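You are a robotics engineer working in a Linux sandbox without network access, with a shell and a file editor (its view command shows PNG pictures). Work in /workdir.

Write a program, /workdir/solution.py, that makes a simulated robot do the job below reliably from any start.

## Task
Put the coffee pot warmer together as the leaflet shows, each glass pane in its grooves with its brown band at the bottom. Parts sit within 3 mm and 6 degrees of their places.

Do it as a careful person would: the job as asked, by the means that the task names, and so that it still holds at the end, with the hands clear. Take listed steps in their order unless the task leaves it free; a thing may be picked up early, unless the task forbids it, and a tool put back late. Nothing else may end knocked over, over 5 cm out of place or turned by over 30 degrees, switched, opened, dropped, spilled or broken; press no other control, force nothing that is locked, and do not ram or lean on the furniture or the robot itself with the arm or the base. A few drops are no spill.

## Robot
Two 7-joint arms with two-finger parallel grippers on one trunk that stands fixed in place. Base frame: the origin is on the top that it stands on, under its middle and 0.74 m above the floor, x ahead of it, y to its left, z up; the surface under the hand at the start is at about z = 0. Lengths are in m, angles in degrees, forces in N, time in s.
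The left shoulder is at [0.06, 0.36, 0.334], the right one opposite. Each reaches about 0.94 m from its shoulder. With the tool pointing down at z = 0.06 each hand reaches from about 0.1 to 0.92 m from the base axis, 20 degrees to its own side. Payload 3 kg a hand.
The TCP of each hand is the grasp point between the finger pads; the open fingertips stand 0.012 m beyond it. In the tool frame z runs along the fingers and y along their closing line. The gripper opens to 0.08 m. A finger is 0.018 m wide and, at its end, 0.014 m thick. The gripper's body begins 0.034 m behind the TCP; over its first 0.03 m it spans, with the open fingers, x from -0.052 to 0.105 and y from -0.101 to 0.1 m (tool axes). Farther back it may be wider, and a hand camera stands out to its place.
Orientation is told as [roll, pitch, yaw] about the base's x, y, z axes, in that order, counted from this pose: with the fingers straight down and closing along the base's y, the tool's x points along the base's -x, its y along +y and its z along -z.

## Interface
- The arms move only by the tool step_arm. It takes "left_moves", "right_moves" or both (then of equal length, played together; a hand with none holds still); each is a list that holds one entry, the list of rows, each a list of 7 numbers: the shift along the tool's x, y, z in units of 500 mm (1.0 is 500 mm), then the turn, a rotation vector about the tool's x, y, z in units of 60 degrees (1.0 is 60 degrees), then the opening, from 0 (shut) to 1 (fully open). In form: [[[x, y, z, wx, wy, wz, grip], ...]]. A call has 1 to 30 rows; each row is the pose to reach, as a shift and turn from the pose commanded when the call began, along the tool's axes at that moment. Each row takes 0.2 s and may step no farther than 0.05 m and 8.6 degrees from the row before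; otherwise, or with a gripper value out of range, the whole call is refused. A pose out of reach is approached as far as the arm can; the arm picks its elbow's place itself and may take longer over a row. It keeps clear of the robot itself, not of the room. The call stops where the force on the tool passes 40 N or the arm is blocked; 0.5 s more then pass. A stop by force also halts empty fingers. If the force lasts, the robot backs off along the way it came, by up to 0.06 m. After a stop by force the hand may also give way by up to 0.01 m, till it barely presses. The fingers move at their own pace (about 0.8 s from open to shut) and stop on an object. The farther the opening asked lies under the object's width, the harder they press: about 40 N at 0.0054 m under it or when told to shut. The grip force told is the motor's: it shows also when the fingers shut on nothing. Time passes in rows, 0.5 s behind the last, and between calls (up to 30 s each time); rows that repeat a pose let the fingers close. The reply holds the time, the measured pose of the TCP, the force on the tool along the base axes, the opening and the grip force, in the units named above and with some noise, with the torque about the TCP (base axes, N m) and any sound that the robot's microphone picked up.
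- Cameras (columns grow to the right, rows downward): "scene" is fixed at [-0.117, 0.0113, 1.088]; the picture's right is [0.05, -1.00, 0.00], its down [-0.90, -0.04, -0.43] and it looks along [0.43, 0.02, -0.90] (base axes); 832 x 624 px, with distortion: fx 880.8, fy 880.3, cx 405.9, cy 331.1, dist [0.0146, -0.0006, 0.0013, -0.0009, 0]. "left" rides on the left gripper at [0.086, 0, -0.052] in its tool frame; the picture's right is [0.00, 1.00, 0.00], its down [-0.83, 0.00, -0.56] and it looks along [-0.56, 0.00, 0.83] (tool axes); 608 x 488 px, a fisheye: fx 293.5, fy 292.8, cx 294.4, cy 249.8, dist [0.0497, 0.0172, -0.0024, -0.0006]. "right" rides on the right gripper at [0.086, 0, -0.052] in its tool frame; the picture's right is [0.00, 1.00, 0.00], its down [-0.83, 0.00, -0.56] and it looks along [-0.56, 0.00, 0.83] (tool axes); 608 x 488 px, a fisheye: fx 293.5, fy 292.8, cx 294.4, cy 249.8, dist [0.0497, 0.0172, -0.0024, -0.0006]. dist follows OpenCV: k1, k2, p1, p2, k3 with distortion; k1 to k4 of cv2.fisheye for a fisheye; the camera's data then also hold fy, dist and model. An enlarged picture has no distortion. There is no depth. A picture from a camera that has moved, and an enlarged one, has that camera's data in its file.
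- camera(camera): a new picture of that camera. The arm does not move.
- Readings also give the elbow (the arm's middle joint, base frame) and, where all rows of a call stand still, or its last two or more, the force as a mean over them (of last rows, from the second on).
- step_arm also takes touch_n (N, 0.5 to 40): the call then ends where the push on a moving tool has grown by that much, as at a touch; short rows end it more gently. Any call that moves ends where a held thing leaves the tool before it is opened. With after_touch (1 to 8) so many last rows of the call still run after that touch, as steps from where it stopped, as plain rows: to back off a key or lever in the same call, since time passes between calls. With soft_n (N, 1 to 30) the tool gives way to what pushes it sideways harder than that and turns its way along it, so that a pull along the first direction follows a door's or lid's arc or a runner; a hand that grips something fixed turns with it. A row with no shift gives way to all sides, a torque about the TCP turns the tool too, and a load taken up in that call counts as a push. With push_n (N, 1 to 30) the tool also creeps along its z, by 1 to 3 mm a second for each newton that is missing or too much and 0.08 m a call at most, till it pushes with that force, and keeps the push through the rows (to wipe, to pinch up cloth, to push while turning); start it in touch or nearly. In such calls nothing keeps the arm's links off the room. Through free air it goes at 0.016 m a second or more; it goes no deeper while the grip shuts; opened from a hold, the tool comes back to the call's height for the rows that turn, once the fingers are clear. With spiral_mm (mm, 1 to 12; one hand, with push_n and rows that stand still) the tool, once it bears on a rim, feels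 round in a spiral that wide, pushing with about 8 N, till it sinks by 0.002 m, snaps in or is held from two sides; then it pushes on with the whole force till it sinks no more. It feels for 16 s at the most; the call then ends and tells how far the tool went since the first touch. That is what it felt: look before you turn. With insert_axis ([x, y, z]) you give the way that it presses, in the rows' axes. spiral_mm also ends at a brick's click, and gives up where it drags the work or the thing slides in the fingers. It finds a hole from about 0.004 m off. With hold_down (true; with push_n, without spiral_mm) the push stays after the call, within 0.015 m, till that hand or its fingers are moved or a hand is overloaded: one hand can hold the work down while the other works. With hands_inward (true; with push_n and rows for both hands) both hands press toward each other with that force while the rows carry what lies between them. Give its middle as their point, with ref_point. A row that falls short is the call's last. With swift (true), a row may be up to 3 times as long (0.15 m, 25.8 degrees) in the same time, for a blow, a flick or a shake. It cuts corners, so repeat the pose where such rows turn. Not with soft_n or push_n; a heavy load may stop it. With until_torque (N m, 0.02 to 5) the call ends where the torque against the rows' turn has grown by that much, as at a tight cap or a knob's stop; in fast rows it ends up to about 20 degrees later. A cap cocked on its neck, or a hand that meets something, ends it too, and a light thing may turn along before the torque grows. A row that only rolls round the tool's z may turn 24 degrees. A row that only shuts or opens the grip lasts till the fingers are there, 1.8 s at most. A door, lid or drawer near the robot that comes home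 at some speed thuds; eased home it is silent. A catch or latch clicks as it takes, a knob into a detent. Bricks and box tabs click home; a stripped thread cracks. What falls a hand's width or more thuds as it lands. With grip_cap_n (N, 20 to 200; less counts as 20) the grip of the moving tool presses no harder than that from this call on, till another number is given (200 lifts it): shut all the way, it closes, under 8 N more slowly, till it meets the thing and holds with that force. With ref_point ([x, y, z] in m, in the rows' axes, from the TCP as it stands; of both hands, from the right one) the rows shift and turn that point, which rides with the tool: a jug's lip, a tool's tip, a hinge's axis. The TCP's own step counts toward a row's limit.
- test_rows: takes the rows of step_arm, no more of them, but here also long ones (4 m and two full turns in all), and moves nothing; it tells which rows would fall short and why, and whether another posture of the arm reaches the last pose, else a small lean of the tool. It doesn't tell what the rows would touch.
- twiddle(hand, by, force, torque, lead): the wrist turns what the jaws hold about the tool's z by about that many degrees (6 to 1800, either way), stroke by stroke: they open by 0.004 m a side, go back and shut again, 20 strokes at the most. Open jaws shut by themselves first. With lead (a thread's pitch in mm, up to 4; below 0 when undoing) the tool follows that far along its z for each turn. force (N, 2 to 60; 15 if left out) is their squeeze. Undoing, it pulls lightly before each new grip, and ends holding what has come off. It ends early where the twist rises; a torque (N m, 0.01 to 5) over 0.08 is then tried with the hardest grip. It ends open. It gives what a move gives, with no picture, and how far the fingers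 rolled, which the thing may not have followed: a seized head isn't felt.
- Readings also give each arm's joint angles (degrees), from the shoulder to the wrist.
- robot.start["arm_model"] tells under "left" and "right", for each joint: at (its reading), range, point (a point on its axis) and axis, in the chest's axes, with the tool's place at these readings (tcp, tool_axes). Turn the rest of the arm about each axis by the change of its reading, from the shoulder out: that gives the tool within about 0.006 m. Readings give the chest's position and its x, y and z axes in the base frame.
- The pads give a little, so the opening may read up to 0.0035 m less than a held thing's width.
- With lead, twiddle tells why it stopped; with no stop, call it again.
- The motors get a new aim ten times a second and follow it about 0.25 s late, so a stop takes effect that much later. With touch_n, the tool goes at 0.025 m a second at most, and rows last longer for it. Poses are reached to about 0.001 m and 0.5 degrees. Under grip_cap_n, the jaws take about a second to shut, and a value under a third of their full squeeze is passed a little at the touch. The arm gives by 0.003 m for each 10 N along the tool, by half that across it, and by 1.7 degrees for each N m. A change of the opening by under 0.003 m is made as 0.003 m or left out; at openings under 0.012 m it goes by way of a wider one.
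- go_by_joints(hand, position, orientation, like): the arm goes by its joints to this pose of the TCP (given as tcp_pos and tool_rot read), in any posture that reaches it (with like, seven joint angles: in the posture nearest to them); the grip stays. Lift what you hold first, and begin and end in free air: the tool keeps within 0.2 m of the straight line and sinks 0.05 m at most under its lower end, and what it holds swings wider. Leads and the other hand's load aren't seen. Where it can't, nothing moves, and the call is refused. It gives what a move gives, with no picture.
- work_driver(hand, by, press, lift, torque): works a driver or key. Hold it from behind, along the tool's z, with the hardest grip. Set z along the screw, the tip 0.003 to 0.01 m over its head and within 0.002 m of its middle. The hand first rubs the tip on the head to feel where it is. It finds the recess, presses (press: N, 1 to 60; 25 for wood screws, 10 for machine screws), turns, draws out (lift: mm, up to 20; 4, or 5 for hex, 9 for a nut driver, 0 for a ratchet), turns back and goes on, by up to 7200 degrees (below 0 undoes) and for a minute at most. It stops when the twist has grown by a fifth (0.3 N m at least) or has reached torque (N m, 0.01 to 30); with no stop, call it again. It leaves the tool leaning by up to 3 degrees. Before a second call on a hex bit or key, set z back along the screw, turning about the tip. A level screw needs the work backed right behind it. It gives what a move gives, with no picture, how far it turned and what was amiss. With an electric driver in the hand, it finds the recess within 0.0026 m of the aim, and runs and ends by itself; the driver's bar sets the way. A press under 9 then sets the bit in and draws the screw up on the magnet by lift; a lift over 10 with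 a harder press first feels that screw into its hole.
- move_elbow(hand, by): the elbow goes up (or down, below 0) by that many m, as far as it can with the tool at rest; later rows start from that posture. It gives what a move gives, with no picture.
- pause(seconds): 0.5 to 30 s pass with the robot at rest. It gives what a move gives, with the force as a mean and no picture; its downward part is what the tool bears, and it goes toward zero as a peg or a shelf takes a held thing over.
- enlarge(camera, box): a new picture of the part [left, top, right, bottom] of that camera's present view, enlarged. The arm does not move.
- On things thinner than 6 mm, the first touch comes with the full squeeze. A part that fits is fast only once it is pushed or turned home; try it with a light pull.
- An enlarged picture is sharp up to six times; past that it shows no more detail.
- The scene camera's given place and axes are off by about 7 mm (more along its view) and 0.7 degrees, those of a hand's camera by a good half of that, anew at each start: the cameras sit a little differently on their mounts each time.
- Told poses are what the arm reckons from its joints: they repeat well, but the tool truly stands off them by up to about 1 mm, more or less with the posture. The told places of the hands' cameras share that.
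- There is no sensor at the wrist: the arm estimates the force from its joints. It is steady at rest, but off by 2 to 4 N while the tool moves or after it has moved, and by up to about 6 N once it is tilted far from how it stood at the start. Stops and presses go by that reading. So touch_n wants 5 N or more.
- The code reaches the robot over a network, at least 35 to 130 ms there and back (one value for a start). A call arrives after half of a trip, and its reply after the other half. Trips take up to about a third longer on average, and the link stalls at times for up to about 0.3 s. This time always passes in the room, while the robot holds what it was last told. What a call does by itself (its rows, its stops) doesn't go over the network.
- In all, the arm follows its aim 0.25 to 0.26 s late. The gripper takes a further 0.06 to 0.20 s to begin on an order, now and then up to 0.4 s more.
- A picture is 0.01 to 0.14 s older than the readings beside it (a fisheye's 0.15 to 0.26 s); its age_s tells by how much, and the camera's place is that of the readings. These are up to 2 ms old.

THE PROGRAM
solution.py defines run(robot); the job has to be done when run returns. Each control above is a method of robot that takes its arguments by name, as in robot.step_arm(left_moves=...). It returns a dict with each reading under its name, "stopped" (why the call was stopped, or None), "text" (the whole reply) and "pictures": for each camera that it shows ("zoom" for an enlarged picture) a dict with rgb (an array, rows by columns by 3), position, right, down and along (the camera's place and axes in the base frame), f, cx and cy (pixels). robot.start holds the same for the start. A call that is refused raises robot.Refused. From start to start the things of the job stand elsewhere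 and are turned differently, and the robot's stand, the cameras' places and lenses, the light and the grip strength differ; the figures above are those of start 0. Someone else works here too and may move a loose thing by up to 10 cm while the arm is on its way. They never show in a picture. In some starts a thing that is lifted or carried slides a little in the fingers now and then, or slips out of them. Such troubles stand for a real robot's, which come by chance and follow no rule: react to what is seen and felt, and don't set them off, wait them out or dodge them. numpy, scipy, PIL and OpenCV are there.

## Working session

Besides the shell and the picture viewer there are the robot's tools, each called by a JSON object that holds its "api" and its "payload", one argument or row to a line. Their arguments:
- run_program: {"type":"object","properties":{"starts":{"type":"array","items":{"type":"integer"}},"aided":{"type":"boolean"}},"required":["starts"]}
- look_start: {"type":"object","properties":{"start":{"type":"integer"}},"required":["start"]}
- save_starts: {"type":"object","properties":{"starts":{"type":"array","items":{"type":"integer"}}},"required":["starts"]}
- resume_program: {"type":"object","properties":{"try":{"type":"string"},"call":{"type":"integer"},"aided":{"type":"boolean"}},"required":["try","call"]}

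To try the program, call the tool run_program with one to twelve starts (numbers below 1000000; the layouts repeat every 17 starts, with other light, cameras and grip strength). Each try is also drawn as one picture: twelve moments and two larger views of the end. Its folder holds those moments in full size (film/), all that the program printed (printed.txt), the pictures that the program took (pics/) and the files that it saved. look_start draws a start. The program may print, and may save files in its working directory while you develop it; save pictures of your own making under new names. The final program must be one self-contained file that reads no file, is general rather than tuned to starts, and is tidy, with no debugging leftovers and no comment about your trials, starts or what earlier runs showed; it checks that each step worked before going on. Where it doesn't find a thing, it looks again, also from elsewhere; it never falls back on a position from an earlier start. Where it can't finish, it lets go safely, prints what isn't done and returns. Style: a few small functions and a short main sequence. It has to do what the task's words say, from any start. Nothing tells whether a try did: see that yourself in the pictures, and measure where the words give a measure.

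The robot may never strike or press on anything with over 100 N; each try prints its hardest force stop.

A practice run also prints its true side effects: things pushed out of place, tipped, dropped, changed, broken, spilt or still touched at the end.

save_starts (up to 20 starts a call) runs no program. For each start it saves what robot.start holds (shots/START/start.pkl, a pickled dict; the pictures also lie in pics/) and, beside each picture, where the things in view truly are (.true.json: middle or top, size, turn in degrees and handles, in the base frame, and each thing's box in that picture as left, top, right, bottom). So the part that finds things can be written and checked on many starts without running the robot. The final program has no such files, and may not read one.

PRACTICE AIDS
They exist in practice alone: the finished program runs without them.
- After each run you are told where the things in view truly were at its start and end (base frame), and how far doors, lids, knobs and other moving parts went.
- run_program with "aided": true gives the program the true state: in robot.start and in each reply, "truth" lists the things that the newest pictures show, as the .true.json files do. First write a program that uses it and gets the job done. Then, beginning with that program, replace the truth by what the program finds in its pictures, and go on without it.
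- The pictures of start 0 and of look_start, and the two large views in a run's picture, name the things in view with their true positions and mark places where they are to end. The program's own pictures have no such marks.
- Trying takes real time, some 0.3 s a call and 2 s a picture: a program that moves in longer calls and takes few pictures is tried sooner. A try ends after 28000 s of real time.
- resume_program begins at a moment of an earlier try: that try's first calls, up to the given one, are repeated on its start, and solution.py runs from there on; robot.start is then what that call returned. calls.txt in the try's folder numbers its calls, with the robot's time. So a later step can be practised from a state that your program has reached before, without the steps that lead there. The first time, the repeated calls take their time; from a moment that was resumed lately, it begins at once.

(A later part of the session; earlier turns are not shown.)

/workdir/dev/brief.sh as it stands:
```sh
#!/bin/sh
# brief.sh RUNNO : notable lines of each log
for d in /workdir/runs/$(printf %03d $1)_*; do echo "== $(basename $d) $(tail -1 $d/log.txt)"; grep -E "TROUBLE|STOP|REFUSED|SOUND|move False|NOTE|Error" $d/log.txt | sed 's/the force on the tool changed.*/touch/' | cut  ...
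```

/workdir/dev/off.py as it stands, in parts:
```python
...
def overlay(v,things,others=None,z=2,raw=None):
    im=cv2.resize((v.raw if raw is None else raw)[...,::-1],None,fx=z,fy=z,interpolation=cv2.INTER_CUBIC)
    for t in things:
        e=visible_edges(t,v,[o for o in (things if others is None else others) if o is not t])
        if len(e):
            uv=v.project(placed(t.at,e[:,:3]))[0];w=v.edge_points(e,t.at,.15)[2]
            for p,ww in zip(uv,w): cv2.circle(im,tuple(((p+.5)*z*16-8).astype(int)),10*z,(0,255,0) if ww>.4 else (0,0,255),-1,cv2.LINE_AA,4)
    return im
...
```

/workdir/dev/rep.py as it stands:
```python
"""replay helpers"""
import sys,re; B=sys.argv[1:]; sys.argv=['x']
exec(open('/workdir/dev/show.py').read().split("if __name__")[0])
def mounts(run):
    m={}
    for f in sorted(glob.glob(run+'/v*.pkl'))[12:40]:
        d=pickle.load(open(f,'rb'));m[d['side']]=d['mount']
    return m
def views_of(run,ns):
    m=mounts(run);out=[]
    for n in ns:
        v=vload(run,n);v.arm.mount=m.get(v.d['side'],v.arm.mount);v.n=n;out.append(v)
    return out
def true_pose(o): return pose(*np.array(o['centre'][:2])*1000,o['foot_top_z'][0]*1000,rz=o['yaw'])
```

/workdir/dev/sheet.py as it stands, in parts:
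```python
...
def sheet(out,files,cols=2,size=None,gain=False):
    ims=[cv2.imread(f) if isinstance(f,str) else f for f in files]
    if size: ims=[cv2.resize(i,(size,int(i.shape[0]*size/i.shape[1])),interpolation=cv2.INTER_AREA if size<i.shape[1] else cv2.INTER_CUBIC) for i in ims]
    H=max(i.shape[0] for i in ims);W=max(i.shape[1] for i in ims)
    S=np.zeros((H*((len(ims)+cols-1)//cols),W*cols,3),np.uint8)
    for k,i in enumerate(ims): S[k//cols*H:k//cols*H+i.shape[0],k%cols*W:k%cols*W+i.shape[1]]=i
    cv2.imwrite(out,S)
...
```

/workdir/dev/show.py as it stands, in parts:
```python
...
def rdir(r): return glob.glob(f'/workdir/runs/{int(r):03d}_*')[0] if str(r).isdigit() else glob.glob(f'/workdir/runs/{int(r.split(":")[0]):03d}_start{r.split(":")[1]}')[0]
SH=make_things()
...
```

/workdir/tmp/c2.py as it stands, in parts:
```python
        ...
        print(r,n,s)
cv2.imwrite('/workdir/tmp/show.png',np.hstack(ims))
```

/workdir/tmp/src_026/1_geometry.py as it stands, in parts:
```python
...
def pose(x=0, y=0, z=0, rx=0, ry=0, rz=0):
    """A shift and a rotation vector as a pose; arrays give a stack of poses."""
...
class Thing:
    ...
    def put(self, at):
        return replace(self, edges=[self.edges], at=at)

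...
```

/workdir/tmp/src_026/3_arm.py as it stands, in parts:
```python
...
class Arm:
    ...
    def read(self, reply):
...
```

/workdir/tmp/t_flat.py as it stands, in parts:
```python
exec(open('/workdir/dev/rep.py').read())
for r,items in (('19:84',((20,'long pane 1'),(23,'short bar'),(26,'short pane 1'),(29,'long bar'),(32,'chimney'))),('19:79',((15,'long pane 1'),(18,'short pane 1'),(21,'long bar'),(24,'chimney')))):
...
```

{"api": "run_program", "payload": {
  "starts": [90,91,92,93,94,95,96,97,98,99,100,101]
}}

```text
start 90: the program ran to its end; ended at 675 s after 395 calls; force stops 0; side effects: none; picture: runs/027_start90/film.png
truly, at the start (base frame, m): brass candle cup middle [0.178, 0.072, 0.006], turned -21.0 degrees; white tealight middle [0.486, 0.248, 0.008], turned 105.0 degrees; short glass chimney middle [0.277, 0.177, 0.023], turned -145.0 degrees; short green glass pane middle [0.381, 0.146, 0.04], turned -91.0 degrees; short green glass pane middle [0.421, 0.145, 0.04], turned -91.0 degrees; long orange glass pane middle [0.461, 0.144, 0.04], turned -91.0 degrees; long orange glass pane middle [0.501, 0.144, 0.04], turned -91.0 degrees; bronze crown frame middle [0.459, -0.259, 0.008], turned -92.0 degrees; short brass grate bar middle [0.191, -0.113, 0.009], turned 57.0 degrees; leaflet middle [0.641, -0.046, 0.133], turned -92.0 degrees; beech pane stand middle [0.441, 0.145, 0.01], turned -91.0 degrees; bronze warmer base middle [0.315, -0.03, 0.047], turned -90.0 degrees
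truly, at the end (base frame, m): brass candle cup middle [0.315, -0.03, 0.016], turned -51.0 degrees; white tealight middle [0.314, -0.03, 0.022], turned -57.0 degrees; short glass chimney middle [0.315, -0.03, 0.037], turned -160.0 degrees; short green glass pane middle [0.315, -0.095, 0.048], turned 0.0 degrees; short green glass pane middle [0.315, 0.035, 0.048], turned -180.0 degrees; long orange glass pane middle [0.27, -0.03, 0.048], turned -90.0 degrees; long orange glass pane middle [0.36, -0.031, 0.048], turned -90.0 degrees; bronze crown frame middle [0.315, -0.031, 0.092], turned -90.0 degrees; long brass grate bar middle [0.316, -0.031, 0.1], turned -90.0 degrees; short brass grate bar middle [0.316, -0.031, 0.1], turned -180.0 degrees
The warmer is put together.

start 91: the program ran to its end; ended at 606 s after 383 calls; force stops 0; side effects: none; picture: runs/027_start91/film.png
truly, at the start (base frame, m): brass candle cup middle [0.292, 0.417, 0.006], turned -54.0 degrees; white tealight middle [0.451, -0.039, 0.008], turned -156.0 degrees; short glass chimney middle [0.478, 0.323, 0.023], turned 179.0 degrees; short green glass pane middle [0.23, 0.28, 0.04], turned -107.0 degrees; short green glass pane middle [0.268, 0.268, 0.04], turned -107.0 degrees; long orange glass pane middle [0.306, 0.256, 0.04], turned -107.0 degrees; long orange glass pane middle [0.344, 0.244, 0.04], turned -107.0 degrees; bronze crown frame middle [0.441, -0.209, 0.008], turned -6.0 degrees; long brass grate bar middle [0.136, 0.16, 0.009], turned 71.0 degrees; short brass grate bar middle [0.453, 0.047, 0.009], turned -49.0 degrees; leaflet middle [0.644, 0.034, 0.133], turned -90.0 degrees
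truly, at the end (base frame, m): brass candle cup middle [0.316, 0.07, 0.016], turned -86.0 degrees; white tealight middle [0.316, 0.069, 0.022], turned -67.0 degrees; short glass chimney middle [0.316, 0.069, 0.037], turned 134.0 degrees; short green glass pane middle [0.315, 0.135, 0.048], turned 0.0 degrees; short green glass pane middle [0.315, 0.005, 0.048], turned 0.0 degrees; long orange glass pane middle [0.27, 0.07, 0.048], turned -90.0 degrees; long orange glass pane middle [0.361, 0.07, 0.048], turned -90.0 degrees; bronze crown frame middle [0.316, 0.07, 0.092], turned -90.0 degrees; long brass grate bar middle [0.316, 0.07, 0.1], turned 90.0 degrees; short brass grate bar middle [0.316, 0.071, 0.1], turned 0.0 degrees
The warmer is put together.

start 92: the program ran to its end; ended at 667 s after 411 calls; force stops 0; side effects: none; picture: runs/027_start92/film.png
truly, at the start (base frame, m): brass candle cup middle [0.432, 0.074, 0.006], turned -64.0 degrees; white tealight middle [0.206, 0.37, 0.008], turned -15.0 degrees; short glass chimney middle [0.378, 0.404, 0.023], turned 63.0 degrees; short green glass pane middle [0.356, 0.284, 0.04], turned -99.0 degrees; short green glass pane middle [0.396, 0.278, 0.04], turned -99.0 degrees; long orange glass pane middle [0.435, 0.272, 0.04], turned -99.0 degrees; long orange glass pane middle [0.475, 0.265, 0.04], turned -99.0 degrees; bronze crown frame middle [0.437, -0.095, 0.008], turned -9.0 degrees; long brass grate bar middle [0.24, 0.241, 0.009], turned 147.0 degrees; short brass grate bar middle [0.101, 0.081, 0.009], turned -141.0 degrees; leaflet middle [0.644, 0.06, 0.133], turned -89.0 degrees; beech pane stand middle [0.415, 0.275, 0.01], turned -99.0 degrees; bronze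 warmer base middle [0.315, 0.07, 0.047], turned -90.0 degrees
truly, at the end (base frame, m): brass candle cup middle [0.315, 0.071, 0.016], turned 26.0 degrees; white tealight middle [0.316, 0.07, 0.022], turned 94.0 degrees; short glass chimney middle [0.315, 0.07, 0.037], turned -88.0 degrees; short green glass pane middle [0.316, 0.135, 0.048], turned 0.0 degrees; short green glass pane middle [0.315, 0.005, 0.048], turned 180.0 degrees; long orange glass pane middle [0.36, 0.07, 0.048], turned -90.0 degrees; long orange glass pane middle [0.27, 0.07, 0.048], turned -90.0 degrees; bronze crown frame middle [0.315, 0.07, 0.092], turned -90.0 degrees; long brass grate bar middle [0.315, 0.07, 0.1], turned 90.0 degrees; short brass grate bar middle [0.316, 0.07, 0.1], turned 180.0 degrees
The warmer is put together.

start 93: the program ran to its end; ended at 655 s after 399 calls; force stops 0; side effects: none; picture: runs/027_start93/film.png
truly, at the start (base frame, m): brass candle cup middle [0.16, 0.094, 0.006], turned 136.0 degrees; white tealight middle [0.467, -0.103, 0.008], turned -20.0 degrees; short glass chimney middle [0.26, 0.02, 0.023], turned 85.0 degrees; short green glass pane middle [0.326, 0.038, 0.04], turned -83.0 degrees; short green glass pane middle [0.365, 0.043, 0.04], turned -83.0 degrees; long orange glass pane middle [0.405, 0.048, 0.04], turned -83.0 degrees; long orange glass pane middle [0.445, 0.053, 0.04], turned -83.0 degrees; bronze crown frame middle [0.412, -0.329, 0.008], turned -91.0 degrees; long brass grate bar middle [0.404, -0.159, 0.009], turned 81.0 degrees; short brass grate bar middle [0.328, -0.297, 0.009], turned 90.0 degrees; leaflet middle [0.615, -0.132, 0.133], turned -90.0 degrees; beech pane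 stand middle [0.385, 0.045, 0.01], turned -83.0 degrees; bronze warmer base middle [0.315, -0.13, 0.047], turned -90.0 degrees; beech bar stand middle [0.275, -0.32, 0.007], turned -90.0 degrees
truly, at the end (base frame, m): brass candle cup middle [0.315, -0.13, 0.016], turned -134.0 degrees; white tealight middle [0.315, -0.129, 0.022], turned 114.0 degrees; short glass chimney middle [0.315, -0.13, 0.037], turned 129.0 degrees; short green glass pane middle [0.315, -0.195, 0.048], turned 0.0 degrees; short green glass pane middle [0.315, -0.065, 0.048], turned 0.0 degrees; long orange glass pane middle [0.27, -0.13, 0.048], turned -90.0 degrees; long orange glass pane middle [0.36, -0.13, 0.048], turned -90.0 degrees; bronze crown frame middle [0.315, -0.13, 0.092], turned -90.0 degrees; long brass grate bar middle [0.315, -0.13, 0.1], turned -90.0 degrees; short brass grate bar middle [0.315, -0.13, 0.1], turned 0.0 degrees
The warmer is put together.

start 94: the program ran to its end; ended at 692 s after 408 calls; force stops 0; side effects: none; picture: runs/027_start94/film.png
truly, at the start (base frame, m): brass candle cup middle [0.16, 0.077, 0.006], turned 79.0 degrees; white tealight middle [0.143, -0.014, 0.008], turned -74.0 degrees; short glass chimney middle [0.321, 0.221, 0.023], turned -23.0 degrees; short green glass pane middle [0.253, 0.087, 0.04], turned -126.0 degrees; short green glass pane middle [0.285, 0.063, 0.04], turned -126.0 degrees; long orange glass pane middle [0.317, 0.04, 0.04], turned -126.0 degrees; long orange glass pane middle [0.35, 0.016, 0.04], turned -126.0 degrees; bronze crown frame middle [0.371, -0.356, 0.008], turned 170.0 degrees; long brass grate bar middle [0.108, -0.123, 0.009], turned -93.0 degrees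; short brass grate bar middle [0.225, -0.28, 0.009], turned 14.0 degrees; leaflet middle [0.541, -0.035, 0.133], turned -92.0 degrees; bronze warmer base middle [0.265, -0.13, 0.047], turned -90.0 degrees
truly, at the end (base frame, m): brass candle cup middle [0.265, -0.129, 0.016], turned -26.0 degrees; white tealight middle [0.265, -0.13, 0.022], turned 1.0 degrees; short glass chimney middle [0.266, -0.129, 0.037], turned 67.0 degrees; short green glass pane middle [0.265, -0.195, 0.048], turned 180.0 degrees; short green glass pane middle [0.266, -0.065, 0.048], turned 180.0 degrees; long orange glass pane middle [0.31, -0.131, 0.048], turned -90.0 degrees; long orange glass pane middle [0.22, -0.13, 0.048], turned -90.0 degrees; bronze crown frame middle [0.265, -0.13, 0.092], turned 90.0 degrees; long brass grate bar middle [0.264, -0.13, 0.1], turned 90.0 degrees; short brass grate bar middle [0.265, -0.131, 0.1], turned 0.0 degrees
The warmer is put together.

start 95: the program ran to its end; ended at 814 s after 342 calls; force stops 0; side effects: none; picture: runs/027_start95/film.png
truly, at the start (base frame, m): brass candle cup middle [0.226, 0.128, 0.006], turned -72.0 degrees; white tealight middle [0.078, 0.24, 0.008], turned -179.0 degrees; short glass chimney middle [0.138, 0.075, 0.023], turned 88.0 degrees; short green glass pane middle [0.361, 0.186, 0.04], turned -112.0 degrees; short green glass pane middle [0.399, 0.171, 0.04], turned -112.0 degrees; long orange glass pane middle [0.436, 0.156, 0.04], turned -112.0 degrees; long orange glass pane middle [0.473, 0.142, 0.04], turned -112.0 degrees; bronze crown frame middle [0.388, -0.27, 0.008], turned 87.0 degrees; long brass grate bar middle [0.105, -0.085, 0.009], turned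 110.0 degrees; short brass grate bar middle [0.158, -0.229, 0.009], turned 123.0 degrees; leaflet middle [0.625, -0.162, 0.133], turned -86.0 degrees; beech pane stand middle [0.417, 0.164, 0.01], turned -112.0 degrees; bronze warmer base middle [0.315, -0.03, 0.047], turned -90.0 degrees
truly, at the end (base frame, m): brass candle cup middle [0.315, -0.031, 0.016], turned -42.0 degrees; white tealight middle [0.063, 0.289, 0.008], turned 176.0 degrees; short glass chimney middle [0.138, 0.075, 0.023], turned 88.0 degrees; short green glass pane middle [0.361, 0.186, 0.04], turned -112.0 degrees; short green glass pane middle [0.399, 0.171, 0.04], turned -112.0 degrees; long orange glass pane middle [0.436, 0.156, 0.04], turned -112.0 degrees; long orange glass pane middle [0.473, 0.142, 0.04], turned -112.0 degrees; bronze crown frame middle [0.388, -0.27, 0.008], turned 87.0 degrees; long brass grate bar middle [0.105, -0.085, 0.009], turned 110.0 degrees; short brass grate bar middle [0.158, -0.229, 0.009], turned 123.0 degrees
the tealight is no longer where it was
not found: tealight
not found: tealight
not found: tealight
not found: tealight
Not done: tealight, chimney, long pane 1, long pane 2, short pane 1, short pane 2, frame, long bar, short bar

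start 96: the program ran to its end; ended at 665 s after 412 calls; force stops 0; side effects: none; picture: runs/027_start96/film.png
truly, at the start (base frame, m): brass candle cup middle [0.316, 0.235, 0.006], turned 86.0 degrees; white tealight middle [0.423, -0.001, 0.008], turned 62.0 degrees; short glass chimney middle [0.219, 0.112, 0.023], turned -11.0 degrees; short green glass pane middle [0.342, 0.149, 0.04], turned -114.0 degrees; short green glass pane middle [0.379, 0.132, 0.04], turned -114.0 degrees; long orange glass pane middle [0.415, 0.116, 0.04], turned -114.0 degrees; long orange glass pane middle [0.452, 0.099, 0.04], turned -114.0 degrees; bronze crown frame middle [0.428, -0.259, 0.008], turned -94.0 degrees; long brass grate bar middle [0.145, -0.132, 0.009], turned -100.0 degrees; short brass grate bar middle [0.212, -0.218, 0.009], turned -101.0 degrees; leaflet middle [0.632, -0.134, 0.133], turned -93.0 degrees; bronze warmer base middle [0.315, -0.08, 0.047], turned -90.0 degrees; beech bar stand middle [0.275, -0.27, 0.007], turned -90.0 degrees; beech pane stand middle [0.397, 0.124, 0.01], turned -114.0 degrees
truly, at the end (base frame, m): brass candle cup middle [0.314, -0.08, 0.016], turned 11.0 degrees; white tealight middle [0.315, -0.08, 0.022], turned 17.0 degrees; short glass chimney middle [0.314, -0.08, 0.037], turned 139.0 degrees; short green glass pane middle [0.315, -0.015, 0.048], turned 0.0 degrees; short green glass pane middle [0.316, -0.145, 0.048], turned 0.0 degrees; long orange glass pane middle [0.36, -0.08, 0.048], turned -90.0 degrees; long orange glass pane middle [0.27, -0.08, 0.048], turned -90.0 degrees; bronze crown frame middle [0.316, -0.08, 0.092], turned -90.0 degrees; long brass grate bar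 middle [0.316, -0.08, 0.1], turned -90.0 degrees; short brass grate bar middle [0.316, -0.081, 0.1], turned 0.0 degrees
The warmer is put together.

start 97: the program ran to its end; ended at 770 s after 417 calls; force stops 0; side effects: none; picture: runs/027_start97/film.png
truly, at the start (base frame, m): brass candle cup middle [0.188, 0.216, 0.006], turned -117.0 degrees; white tealight middle [0.169, -0.102, 0.008], turned 173.0 degrees; short glass chimney middle [0.245, 0.315, 0.023], turned 152.0 degrees; short green glass pane middle [0.376, 0.128, 0.04], turned -87.0 degrees; short green glass pane middle [0.416, 0.13, 0.04], turned -87.0 degrees; long orange glass pane middle [0.456, 0.133, 0.04], turned -87.0 degrees; long orange glass pane middle [0.496, 0.135, 0.04], turned -87.0 degrees; bronze crown frame middle [0.427, -0.234, 0.008], turned 152.0 degrees; long brass grate bar middle [0.177, -0.217, 0.016], turned -122.0 degrees; short brass grate bar middle [0.191, 0.048, 0.009], turned 75.0 degrees; leaflet middle [0.635, -0.064, 0.133], turned -91.0 degrees; beech pane stand middle [0.436, 0.132, 0.01], turned -87.0 degrees; bronze warmer base middle [0.315, -0.03, 0.047], turned -90.0 degrees
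truly, at the end (base frame, m): brass candle cup middle [0.315, -0.03, 0.016], turned -121.0 degrees; white tealight middle [0.315, -0.03, 0.022], turned 83.0 degrees; short glass chimney middle [0.315, -0.031, 0.037], turned -57.0 degrees; short green glass pane middle [0.315, 0.035, 0.048], turned 0.0 degrees; short green glass pane middle [0.315, -0.095, 0.048], turned 180.0 degrees; long orange glass pane middle [0.27, -0.03, 0.048], turned -90.0 degrees; long orange glass pane middle [0.36, -0.03, 0.048], turned -90.0 degrees; bronze crown frame middle [0.316, -0.03, 0.092], turned -90.0 degrees; long brass grate bar middle [0.316, -0.03, 0.1], turned -90.0 degrees; short brass grate bar middle [0.316, -0.03, 0.1], turned 0.0 degrees
The warmer is put together.

start 98: the program ran to its end; ended at 697 s after 404 calls; force stops 0; side effects: none; picture: runs/027_start98/film.png
truly, at the start (base frame, m): brass candle cup middle [0.193, 0.071, 0.006], turned -127.0 degrees; white tealight middle [0.185, -0.164, 0.008], turned 26.0 degrees; short glass chimney middle [0.291, 0.154, 0.023], turned 8.0 degrees; short green glass pane middle [0.311, -0.014, 0.04], turned -83.0 degrees; short green glass pane middle [0.351, -0.009, 0.04], turned -83.0 degrees; long orange glass pane middle [0.391, -0.004, 0.04], turned -83.0 degrees; long orange glass pane middle [0.43, 0.001, 0.04], turned -83.0 degrees; bronze crown frame middle [0.42, -0.502, 0.008], turned 174.0 degrees; long brass grate bar middle [0.448, -0.234, 0.009], turned -103.0 degrees; short brass grate bar middle [0.161, -0.504, 0.009], turned -109.0 degrees; leaflet middle [0.623, -0.272, 0.133], turned -89.0 degrees; beech pane stand middle [0.371, -0.007, 0.01], turned -83.0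 degrees; bronze warmer base middle [0.315, -0.23, 0.047], turned -90.0 degrees; beech bar stand middle [0.275, -0.42, 0.007], turned -90.0 degrees
truly, at the end (base frame, m): brass candle cup middle [0.316, -0.229, 0.016], turned -37.0 degrees; white tealight middle [0.316, -0.229, 0.022], turned 85.0 degrees; short glass chimney middle [0.315, -0.229, 0.037], turned 143.0 degrees; short green glass pane middle [0.316, -0.164, 0.048], turned 0.0 degrees; short green glass pane middle [0.315, -0.294, 0.048], turned -180.0 degrees; long orange glass pane middle [0.27, -0.23, 0.048], turned -90.0 degrees; long orange glass pane middle [0.36, -0.23, 0.048], turned -90.0 degrees; bronze crown frame middle [0.315, -0.228, 0.092], turned -90.0 degrees; long brass grate bar middle [0.315, -0.228, 0.1], turned -90.0 degrees; short brass grate bar middle [0.315, -0.229, 0.1], turned 0.0 degrees
The warmer is put together.

start 99: the program ran to its end; ended at 537 s after 208 calls; force stops 0; side effects: none; picture: runs/027_start99/film.png
truly, at the start (base frame, m): brass candle cup middle [0.189, 0.15, 0.006], turned -107.0 degrees; white tealight middle [0.08, 0.047, 0.008], turned 88.0 degrees; short glass chimney middle [0.321, 0.318, 0.023], turned -174.0 degrees; short green glass pane middle [0.278, 0.095, 0.04], turned -88.0 degrees; short green glass pane middle [0.318, 0.096, 0.04], turned -88.0 degrees; long orange glass pane middle [0.358, 0.098, 0.04], turned -88.0 degrees; long orange glass pane middle [0.398, 0.099, 0.04], turned -88.0 degrees; bronze crown frame middle [0.299, -0.297, 0.008], turned -94.0 degrees; long brass grate bar middle [0.36, -0.045, 0.009], turned 52.0 degrees; short brass grate bar middle [0.042, -0.187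, 0.009], turned -149.0 degrees; leaflet middle [0.538, -0.206, 0.133], turned -89.0 degrees; beech pane stand middle [0.338, 0.097, 0.01], turned -88.0 degrees; bronze warmer base middle [0.215, -0.08, 0.047], turned -90.0 degrees
truly, at the end (base frame, m): brass candle cup middle [0.216, -0.08, 0.016], turned 12.0 degrees; white tealight middle [0.093, -0.012, 0.008], turned 81.0 degrees; short glass chimney middle [0.321, 0.318, 0.023], turned -174.0 degrees; short green glass pane middle [0.278, 0.095, 0.04], turned -88.0 degrees; short green glass pane middle [0.318, 0.096, 0.04], turned -88.0 degrees; long orange glass pane middle [0.358, 0.098, 0.04], turned -88.0 degrees; long orange glass pane middle [0.398, 0.099, 0.04], turned -88.0 degrees; bronze crown frame middle [0.299, -0.297, 0.008], turned -94.0 degrees; long brass grate bar middle [0.36, -0.045, 0.009], turned 52.0 degrees; short brass grate bar middle [0.042, -0.187, 0.009], turned -149.0 degrees
the tealight is no longer where it was
the tealight cannot be reached
the tealight cannot be reached
the tealight cannot be reached
the tealight cannot be reached
Not done: tealight, chimney, long pane 1, long pane 2, short pane 1, short pane 2, frame, long bar, short bar

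start 100: the program ran to its end; ended at 663 s after 394 calls; force stops 0; side effects: none; picture: runs/027_start100/film.png
truly, at the start (base frame, m): brass candle cup middle [0.474, 0.362, 0.006], turned -78.0 degrees; white tealight middle [0.147, 0.091, 0.008], turned -162.0 degrees; short glass chimney middle [0.261, 0.458, 0.023], turned 55.0 degrees; short green glass pane middle [0.298, 0.256, 0.04], turned -103.0 degrees; short green glass pane middle [0.336, 0.247, 0.04], turned -103.0 degrees; long orange glass pane middle [0.375, 0.238, 0.04], turned -103.0 degrees; long orange glass pane middle [0.414, 0.228, 0.04], turned -103.0 degrees; bronze crown frame middle [0.411, -0.142, 0.008], turned -90.0 degrees; long brass grate bar middle [0.119, -0.043, 0.009], turned 60.0 degrees; short brass grate bar middle [0.292, -0.22, 0.009], turned 75.0 degrees; leaflet middle [0.611, 0.006, 0.133], turned -95.0 degrees; bronze warmer base middle [0.315, 0.07, 0.047], turned -90.0 degrees; beech pane stand middle [0.356, 0.242, 0.01], turned -103.0 degrees
truly, at the end (base frame, m): brass candle cup middle [0.315, 0.07, 0.016], turned 102.0 degrees; white tealight middle [0.315, 0.07, 0.022], turned -73.0 degrees; short glass chimney middle [0.315, 0.07, 0.037], turned -59.0 degrees; short green glass pane middle [0.315, 0.135, 0.048], turned 180.0 degrees; short green glass pane middle [0.315, 0.005, 0.048], turned -180.0 degrees; long orange glass pane middle [0.27, 0.07, 0.048], turned -90.0 degrees; long orange glass pane middle [0.36, 0.069, 0.048], turned -90.0 degrees; bronze crown frame middle [0.315, 0.069, 0.092], turned -90.0 degrees; long brass grate bar middle [0.315, 0.069, 0.1], turned 90.0 degrees; short brass grate bar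 middle [0.316, 0.069, 0.1], turned -180.0 degrees
The warmer is put together.

start 101: the program ran to its end; ended at 603 s after 376 calls; force stops 0; side effects: none; picture: runs/027_start101/film.png
truly, at the start (base frame, m): brass candle cup middle [0.43, 0.337, 0.006], turned 99.0 degrees; white tealight middle [0.469, 0.01, 0.008], turned 100.0 degrees; short glass chimney middle [0.175, 0.117, 0.023], turned -173.0 degrees; short green glass pane middle [0.313, 0.244, 0.04], turned -110.0 degrees; short green glass pane middle [0.35, 0.23, 0.04], turned -110.0 degrees; long orange glass pane middle [0.388, 0.216, 0.04], turned -110.0 degrees; long orange glass pane middle [0.425, 0.202, 0.04], turned -110.0 degrees; bronze crown frame middle [0.415, -0.168, 0.008], turned 14.0 degrees; long brass grate bar middle [0.14, 0.002, 0.009], turned -48.0 degrees; short brass grate bar middle [0.108, -0.148, 0.009], turned -12.0 degrees; leaflet middle [0.643, 0.029, 0.133], turned -90.0 degrees; beech pane stand middle [0.369, 0.223, 0.01], turned -110.0 degrees; bronze warmer base middle [0.315, 0.02, 0.047], turned -90.0 degrees
truly, at the end (base frame, m): brass candle cup middle [0.315, 0.02, 0.016], turned 115.0 degrees; white tealight middle [0.315, 0.019, 0.022], turned -169.0 degrees; short glass chimney middle [0.315, 0.021, 0.037], turned -98.0 degrees; short green glass pane middle [0.314, 0.085, 0.048], turned -180.0 degrees; short green glass pane middle [0.315, -0.045, 0.048], turned 0.0 degrees; long orange glass pane middle [0.36, 0.02, 0.048], turned -90.0 degrees; long orange glass pane middle [0.27, 0.02, 0.048], turned -90.0 degrees; bronze crown frame middle [0.315, 0.019, 0.092], turned 90.0 degrees; long brass grate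 bar middle [0.315, 0.019, 0.1], turned -90.0 degrees; short brass grate bar middle [0.314, 0.019, 0.1], turned 0.0 degrees
The warmer is put together.
```

```bash
cd /workdir && dev/brief.sh 27 170 10
```

```text
== 027_start100 [663s c394] real 1184s cpu 104s
[376s c207] NOTE hold long pane 2 v35 [  0.18 -15.11   0.04] 
[637s c375] NOTE hold short bar v60 [ 2.23 -0.72  1.65] 
== 027_start101 [603s c376] real 1109s cpu 93s
[217s c107] NOTE hold tealight v20 [-1.23 -4.07 -0.11] 
[383s c229] NOTE hold short pane 1 v40 [ 0.18 -2.75  0.05] 
== 027_start90 [675s c395] real 1173s cpu 99s
[434s c247] NOTE hold short pane 1 v41 [-0.37 -5.38 -0.03] 
== 027_start91 [606s c383] real 1088s cpu 92s
[325s c180] NOTE hold long pane 1 v31 [ 1.18 -4.72  0.61] 
[401s c238] NOTE hold short pane 1 v40 [ -0.33 -15.2   -0.03] 
== 027_start92 [667s c411] real 1214s cpu 100s
[190s c87] NOTE aside tealight True
== 027_start93 [655s c399] real 1289s cpu 131s
[174s c82] NOTE aside long bar True
== 027_start94 [692s c408] real 1318s cpu 149s
[178s c84] NOTE aside short bar True
== 027_start95 [814s c342] real 1360s cpu 325s
[155s c67] TROUBLE the tealight is no longer where it was
[159s c69] REFUSED go_by_joints it found no way there; nothing moved
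[161s c70]     move False z306.6 off[0. 0. 0.] goal[387.6 675.9 -33.4] F[-0.6, 0.3, 2.3] w51.1 q[ -67.3   23.7  117.8  131.2  163.5  -32.8 -182.4]
[378s c163] TROUBLE not found: tealight
[530s c225] TROUBLE not found: tealight
[667s c282] TROUBLE not found: tealight
[804s c339] TROUBLE not found: tealight
== 027_start96 [665s c412] real 1205s cpu 101s
[427s c249] NOTE retry short pane 1
[439s c259] NOTE retry short pane 1
== 027_start97 [770s c417] real 1315s cpu 141s
[472s c232] NOTE hold long pane 2 v38 [  1.15 -15.6   -0.38] 
== 027_start98 [698s c404] real 1269s cpu 129s
[489s c279] NOTE retry short pane 2
== 027_start99 [537s c208] real 1110s cpu 339s
[164s c67] TROUBLE the tealight is no longer where it was
[167s c68]     move False z253.1 off[0. 0. 0.] goal[ -0.03  -0.17 -46.9 ] F[1.7, 0.4, -1.1] w50.9 q[   3.8   24.6   85.2  124.8  -12.5   88.  -154.5]
[216s c95] NOTE aside tealight False
[288s c125] NOTE aside tealight False
[288s c125] NOTE aside tealight False
[288s c125] TROUBLE the tealight cannot be reached
[344s c153] NOTE aside tealight False
[344s c153] NOTE aside tealight False
[344s c153] TROUBLE the tealight cannot be reached
[422s c179] NOTE aside tealight False
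```

```bash
cd /workdir && export OMP_NUM_THREADS=1 && grep -v "move True\|settle base" runs/027_start95/log.txt | cut -c1-200 | sed -n '15,24p'; grep "search tealight" runs/027_start95/log.txt | cut -c1-100| head -8; ls runs/027_start95/film; grep -v "move True\|settle base\|search" runs/027_start99/log.txt | cut -c1-250 | sed -n '3,16p'; grep -c "test:" runs/027_start99/log.txt
```

```text
[104s c59]   search long bar 0.85 at[105.99 -84.41  -0.14 109.84] 
[104s c59]   search short bar 0.73 at[ 160.01 -229.29   -0.14  -56.61] 
[104s c59]   search chimney 0.84 at[139.69  74.82  -0.08   0.  ] 
[155s c67]   v13 settle tealight 0.11 d[-6.38  1.35 -0.14 -0.01  0.01 -0.  ] 
[155s c67] TROUBLE the tealight is no longer where it was
[159s c69] REFUSED go_by_joints it found no way there; nothing moved
[161s c70]     move False z306.6 off[0. 0. 0.] goal[387.6 675.9 -33.4] F[-0.6, 0.3, 2.3] w51.1 q[ -67.3   23.7  117.8  131.2  163.5  -32.8 -182.4]
[190s c83] grip right 80 -> 79.9 F0.3 at[353.8 129.8 349.4]
[204s c95]   search base 0.75 at[316.51 -30.18   0.07 -90.08] 
[204s c95]   search frame 0.84 at[ 389.64 -270.03    0.07   86.64] 
[104s c59]   search tealight 0.73 at[ 79.83 240.26  -0.    -0.  ] 
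[204s c95]   search tealight 0.35 at[151.    70.54   0.01  -0.  ] 
[241s c100]   search tealight 0.32 at[ 551.77 -362.87    0.01   -0.  ] 
[249s c105]   search tealight 0.29 at[  -5.69 -284.69    0.01   -0.  ] 
[267s c113]   search tealight 0.29 at[  -5.69 -284.69    0.01   -0.  ] 
[285s c121]   search tealight 0.29 at[  -5.69 -284.69    0.01   -0.  ] 
[302s c129]   search tealight 0.29 at[  -5.69 -284.69    0.01   -0.  ] 
[431s c191]   search tealight 0.34 at[127.65 100.38  -0.01   0.  ] 
00_0s.png
01_31s.png
02_56s.png
03_82s.png
04_137s.png
05_177s.png
06_237s.png
07_300s.png
08_390s.png
09_518s.png
10_637s.png
11_814s.png
[164s c67]   v13 settle tealight 0.15 d[-3.01 10.25  0.21 -0.01 -0.01 -0.  ] 
[164s c67] TROUBLE the tealight is no longer where it was
[167s c68]     move False z253.1 off[0. 0. 0.] goal[ -0.03  -0.17 -46.9 ] F[1.7, 0.4, -1.1] w50.9 q[   3.8   24.6   85.2  124.8  -12.5   88.  -154.5]
[201s c83] grip right 80 -> 79.9 F0.0 at[353.6 130.4 349.6]
[216s c95] NOTE aside tealight False
[252s c99]   v18 settle cup 0.78 d[ 0.05 -0.18  0.88  0.02  0.05 -0.  ] 
[258s c102]   v19 settle cup 0.85 d[-0.26  0.18  0.14 -0.05 -0.04 -0.  ] 
[263s c106] grip right 0 -> 44.3 F38.8 at[189.  148.3  19.8]
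[264s c107] TOOK cup ('right', np.float64(12.1), np.float64(-30.0), array([ 0.62,  0.  , 18.91,  0.  , 12.  ,  0.  ]))
[270s c110]   v20 find_in_fingers cup 0.78 d[-0.44  0.29 -0.22 -0.22 -0.19  0.  ] 
[277s c114]   v21 find_in_fingers cup 0.79 d[-0.5  -0.16 -0.03 -0.17 -0.08  0.  ] 
[284s c120] grip right 59 -> 59.2 F0.1 at[215.2 -79.6  30.1]
[287s c123] elbow [ 30.1   2.3  30.8 162.6 -14.6  27.  -15.1]
[288s c125]   v22 settle cup 0.71 d[ 0.22 -0.75  0.01  0.05  0.03 -0.  ] 
0
```

View /workdir/runs/027_start95/film.png

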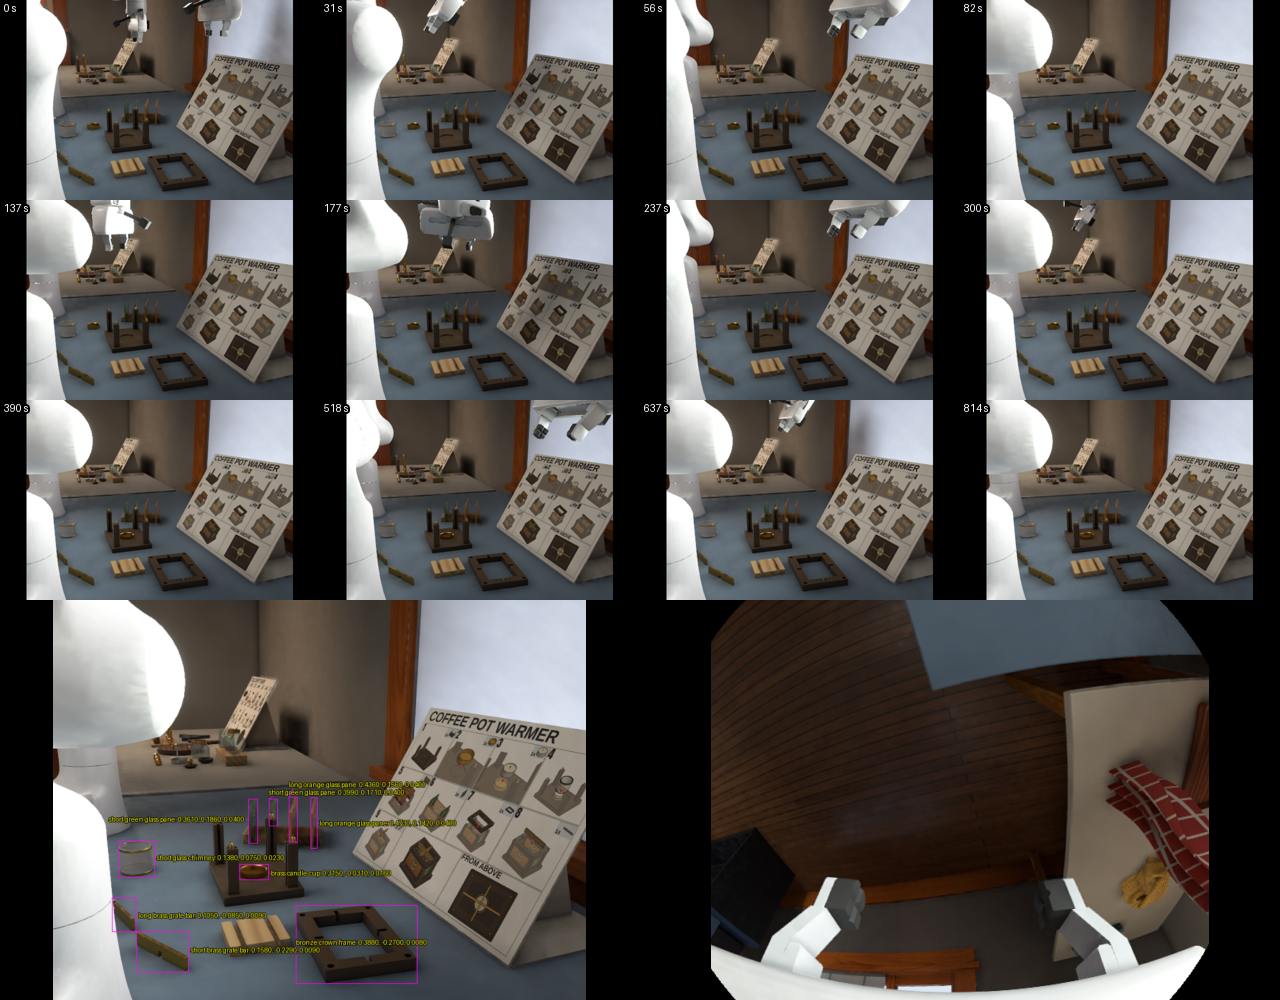

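```bash
cd /workdir && export OMP_NUM_THREADS=1 && cat > tmp/t1.py <<'EOF'
exec(open('/workdir/dev/rep.py').read())
ims=[]
for r,ns,p in (('27:95',(2,13,15,18),(63,289)),('27:99',(13,15),(93,-12))):
    run=rdir(r)
    for v in views_of(run,ns):
        im=overlay(v,[SH['tealight'].put(pose(*p))]);cv2.putText(im,f'{r} v{v.n}',(10,60),0,2,(0,255,255),3);ims.append(im)
sheet('/workdir/tmp/show.png',ims,3,640)
EOF
python tmp/t1.py
```

```text
(no output)
```

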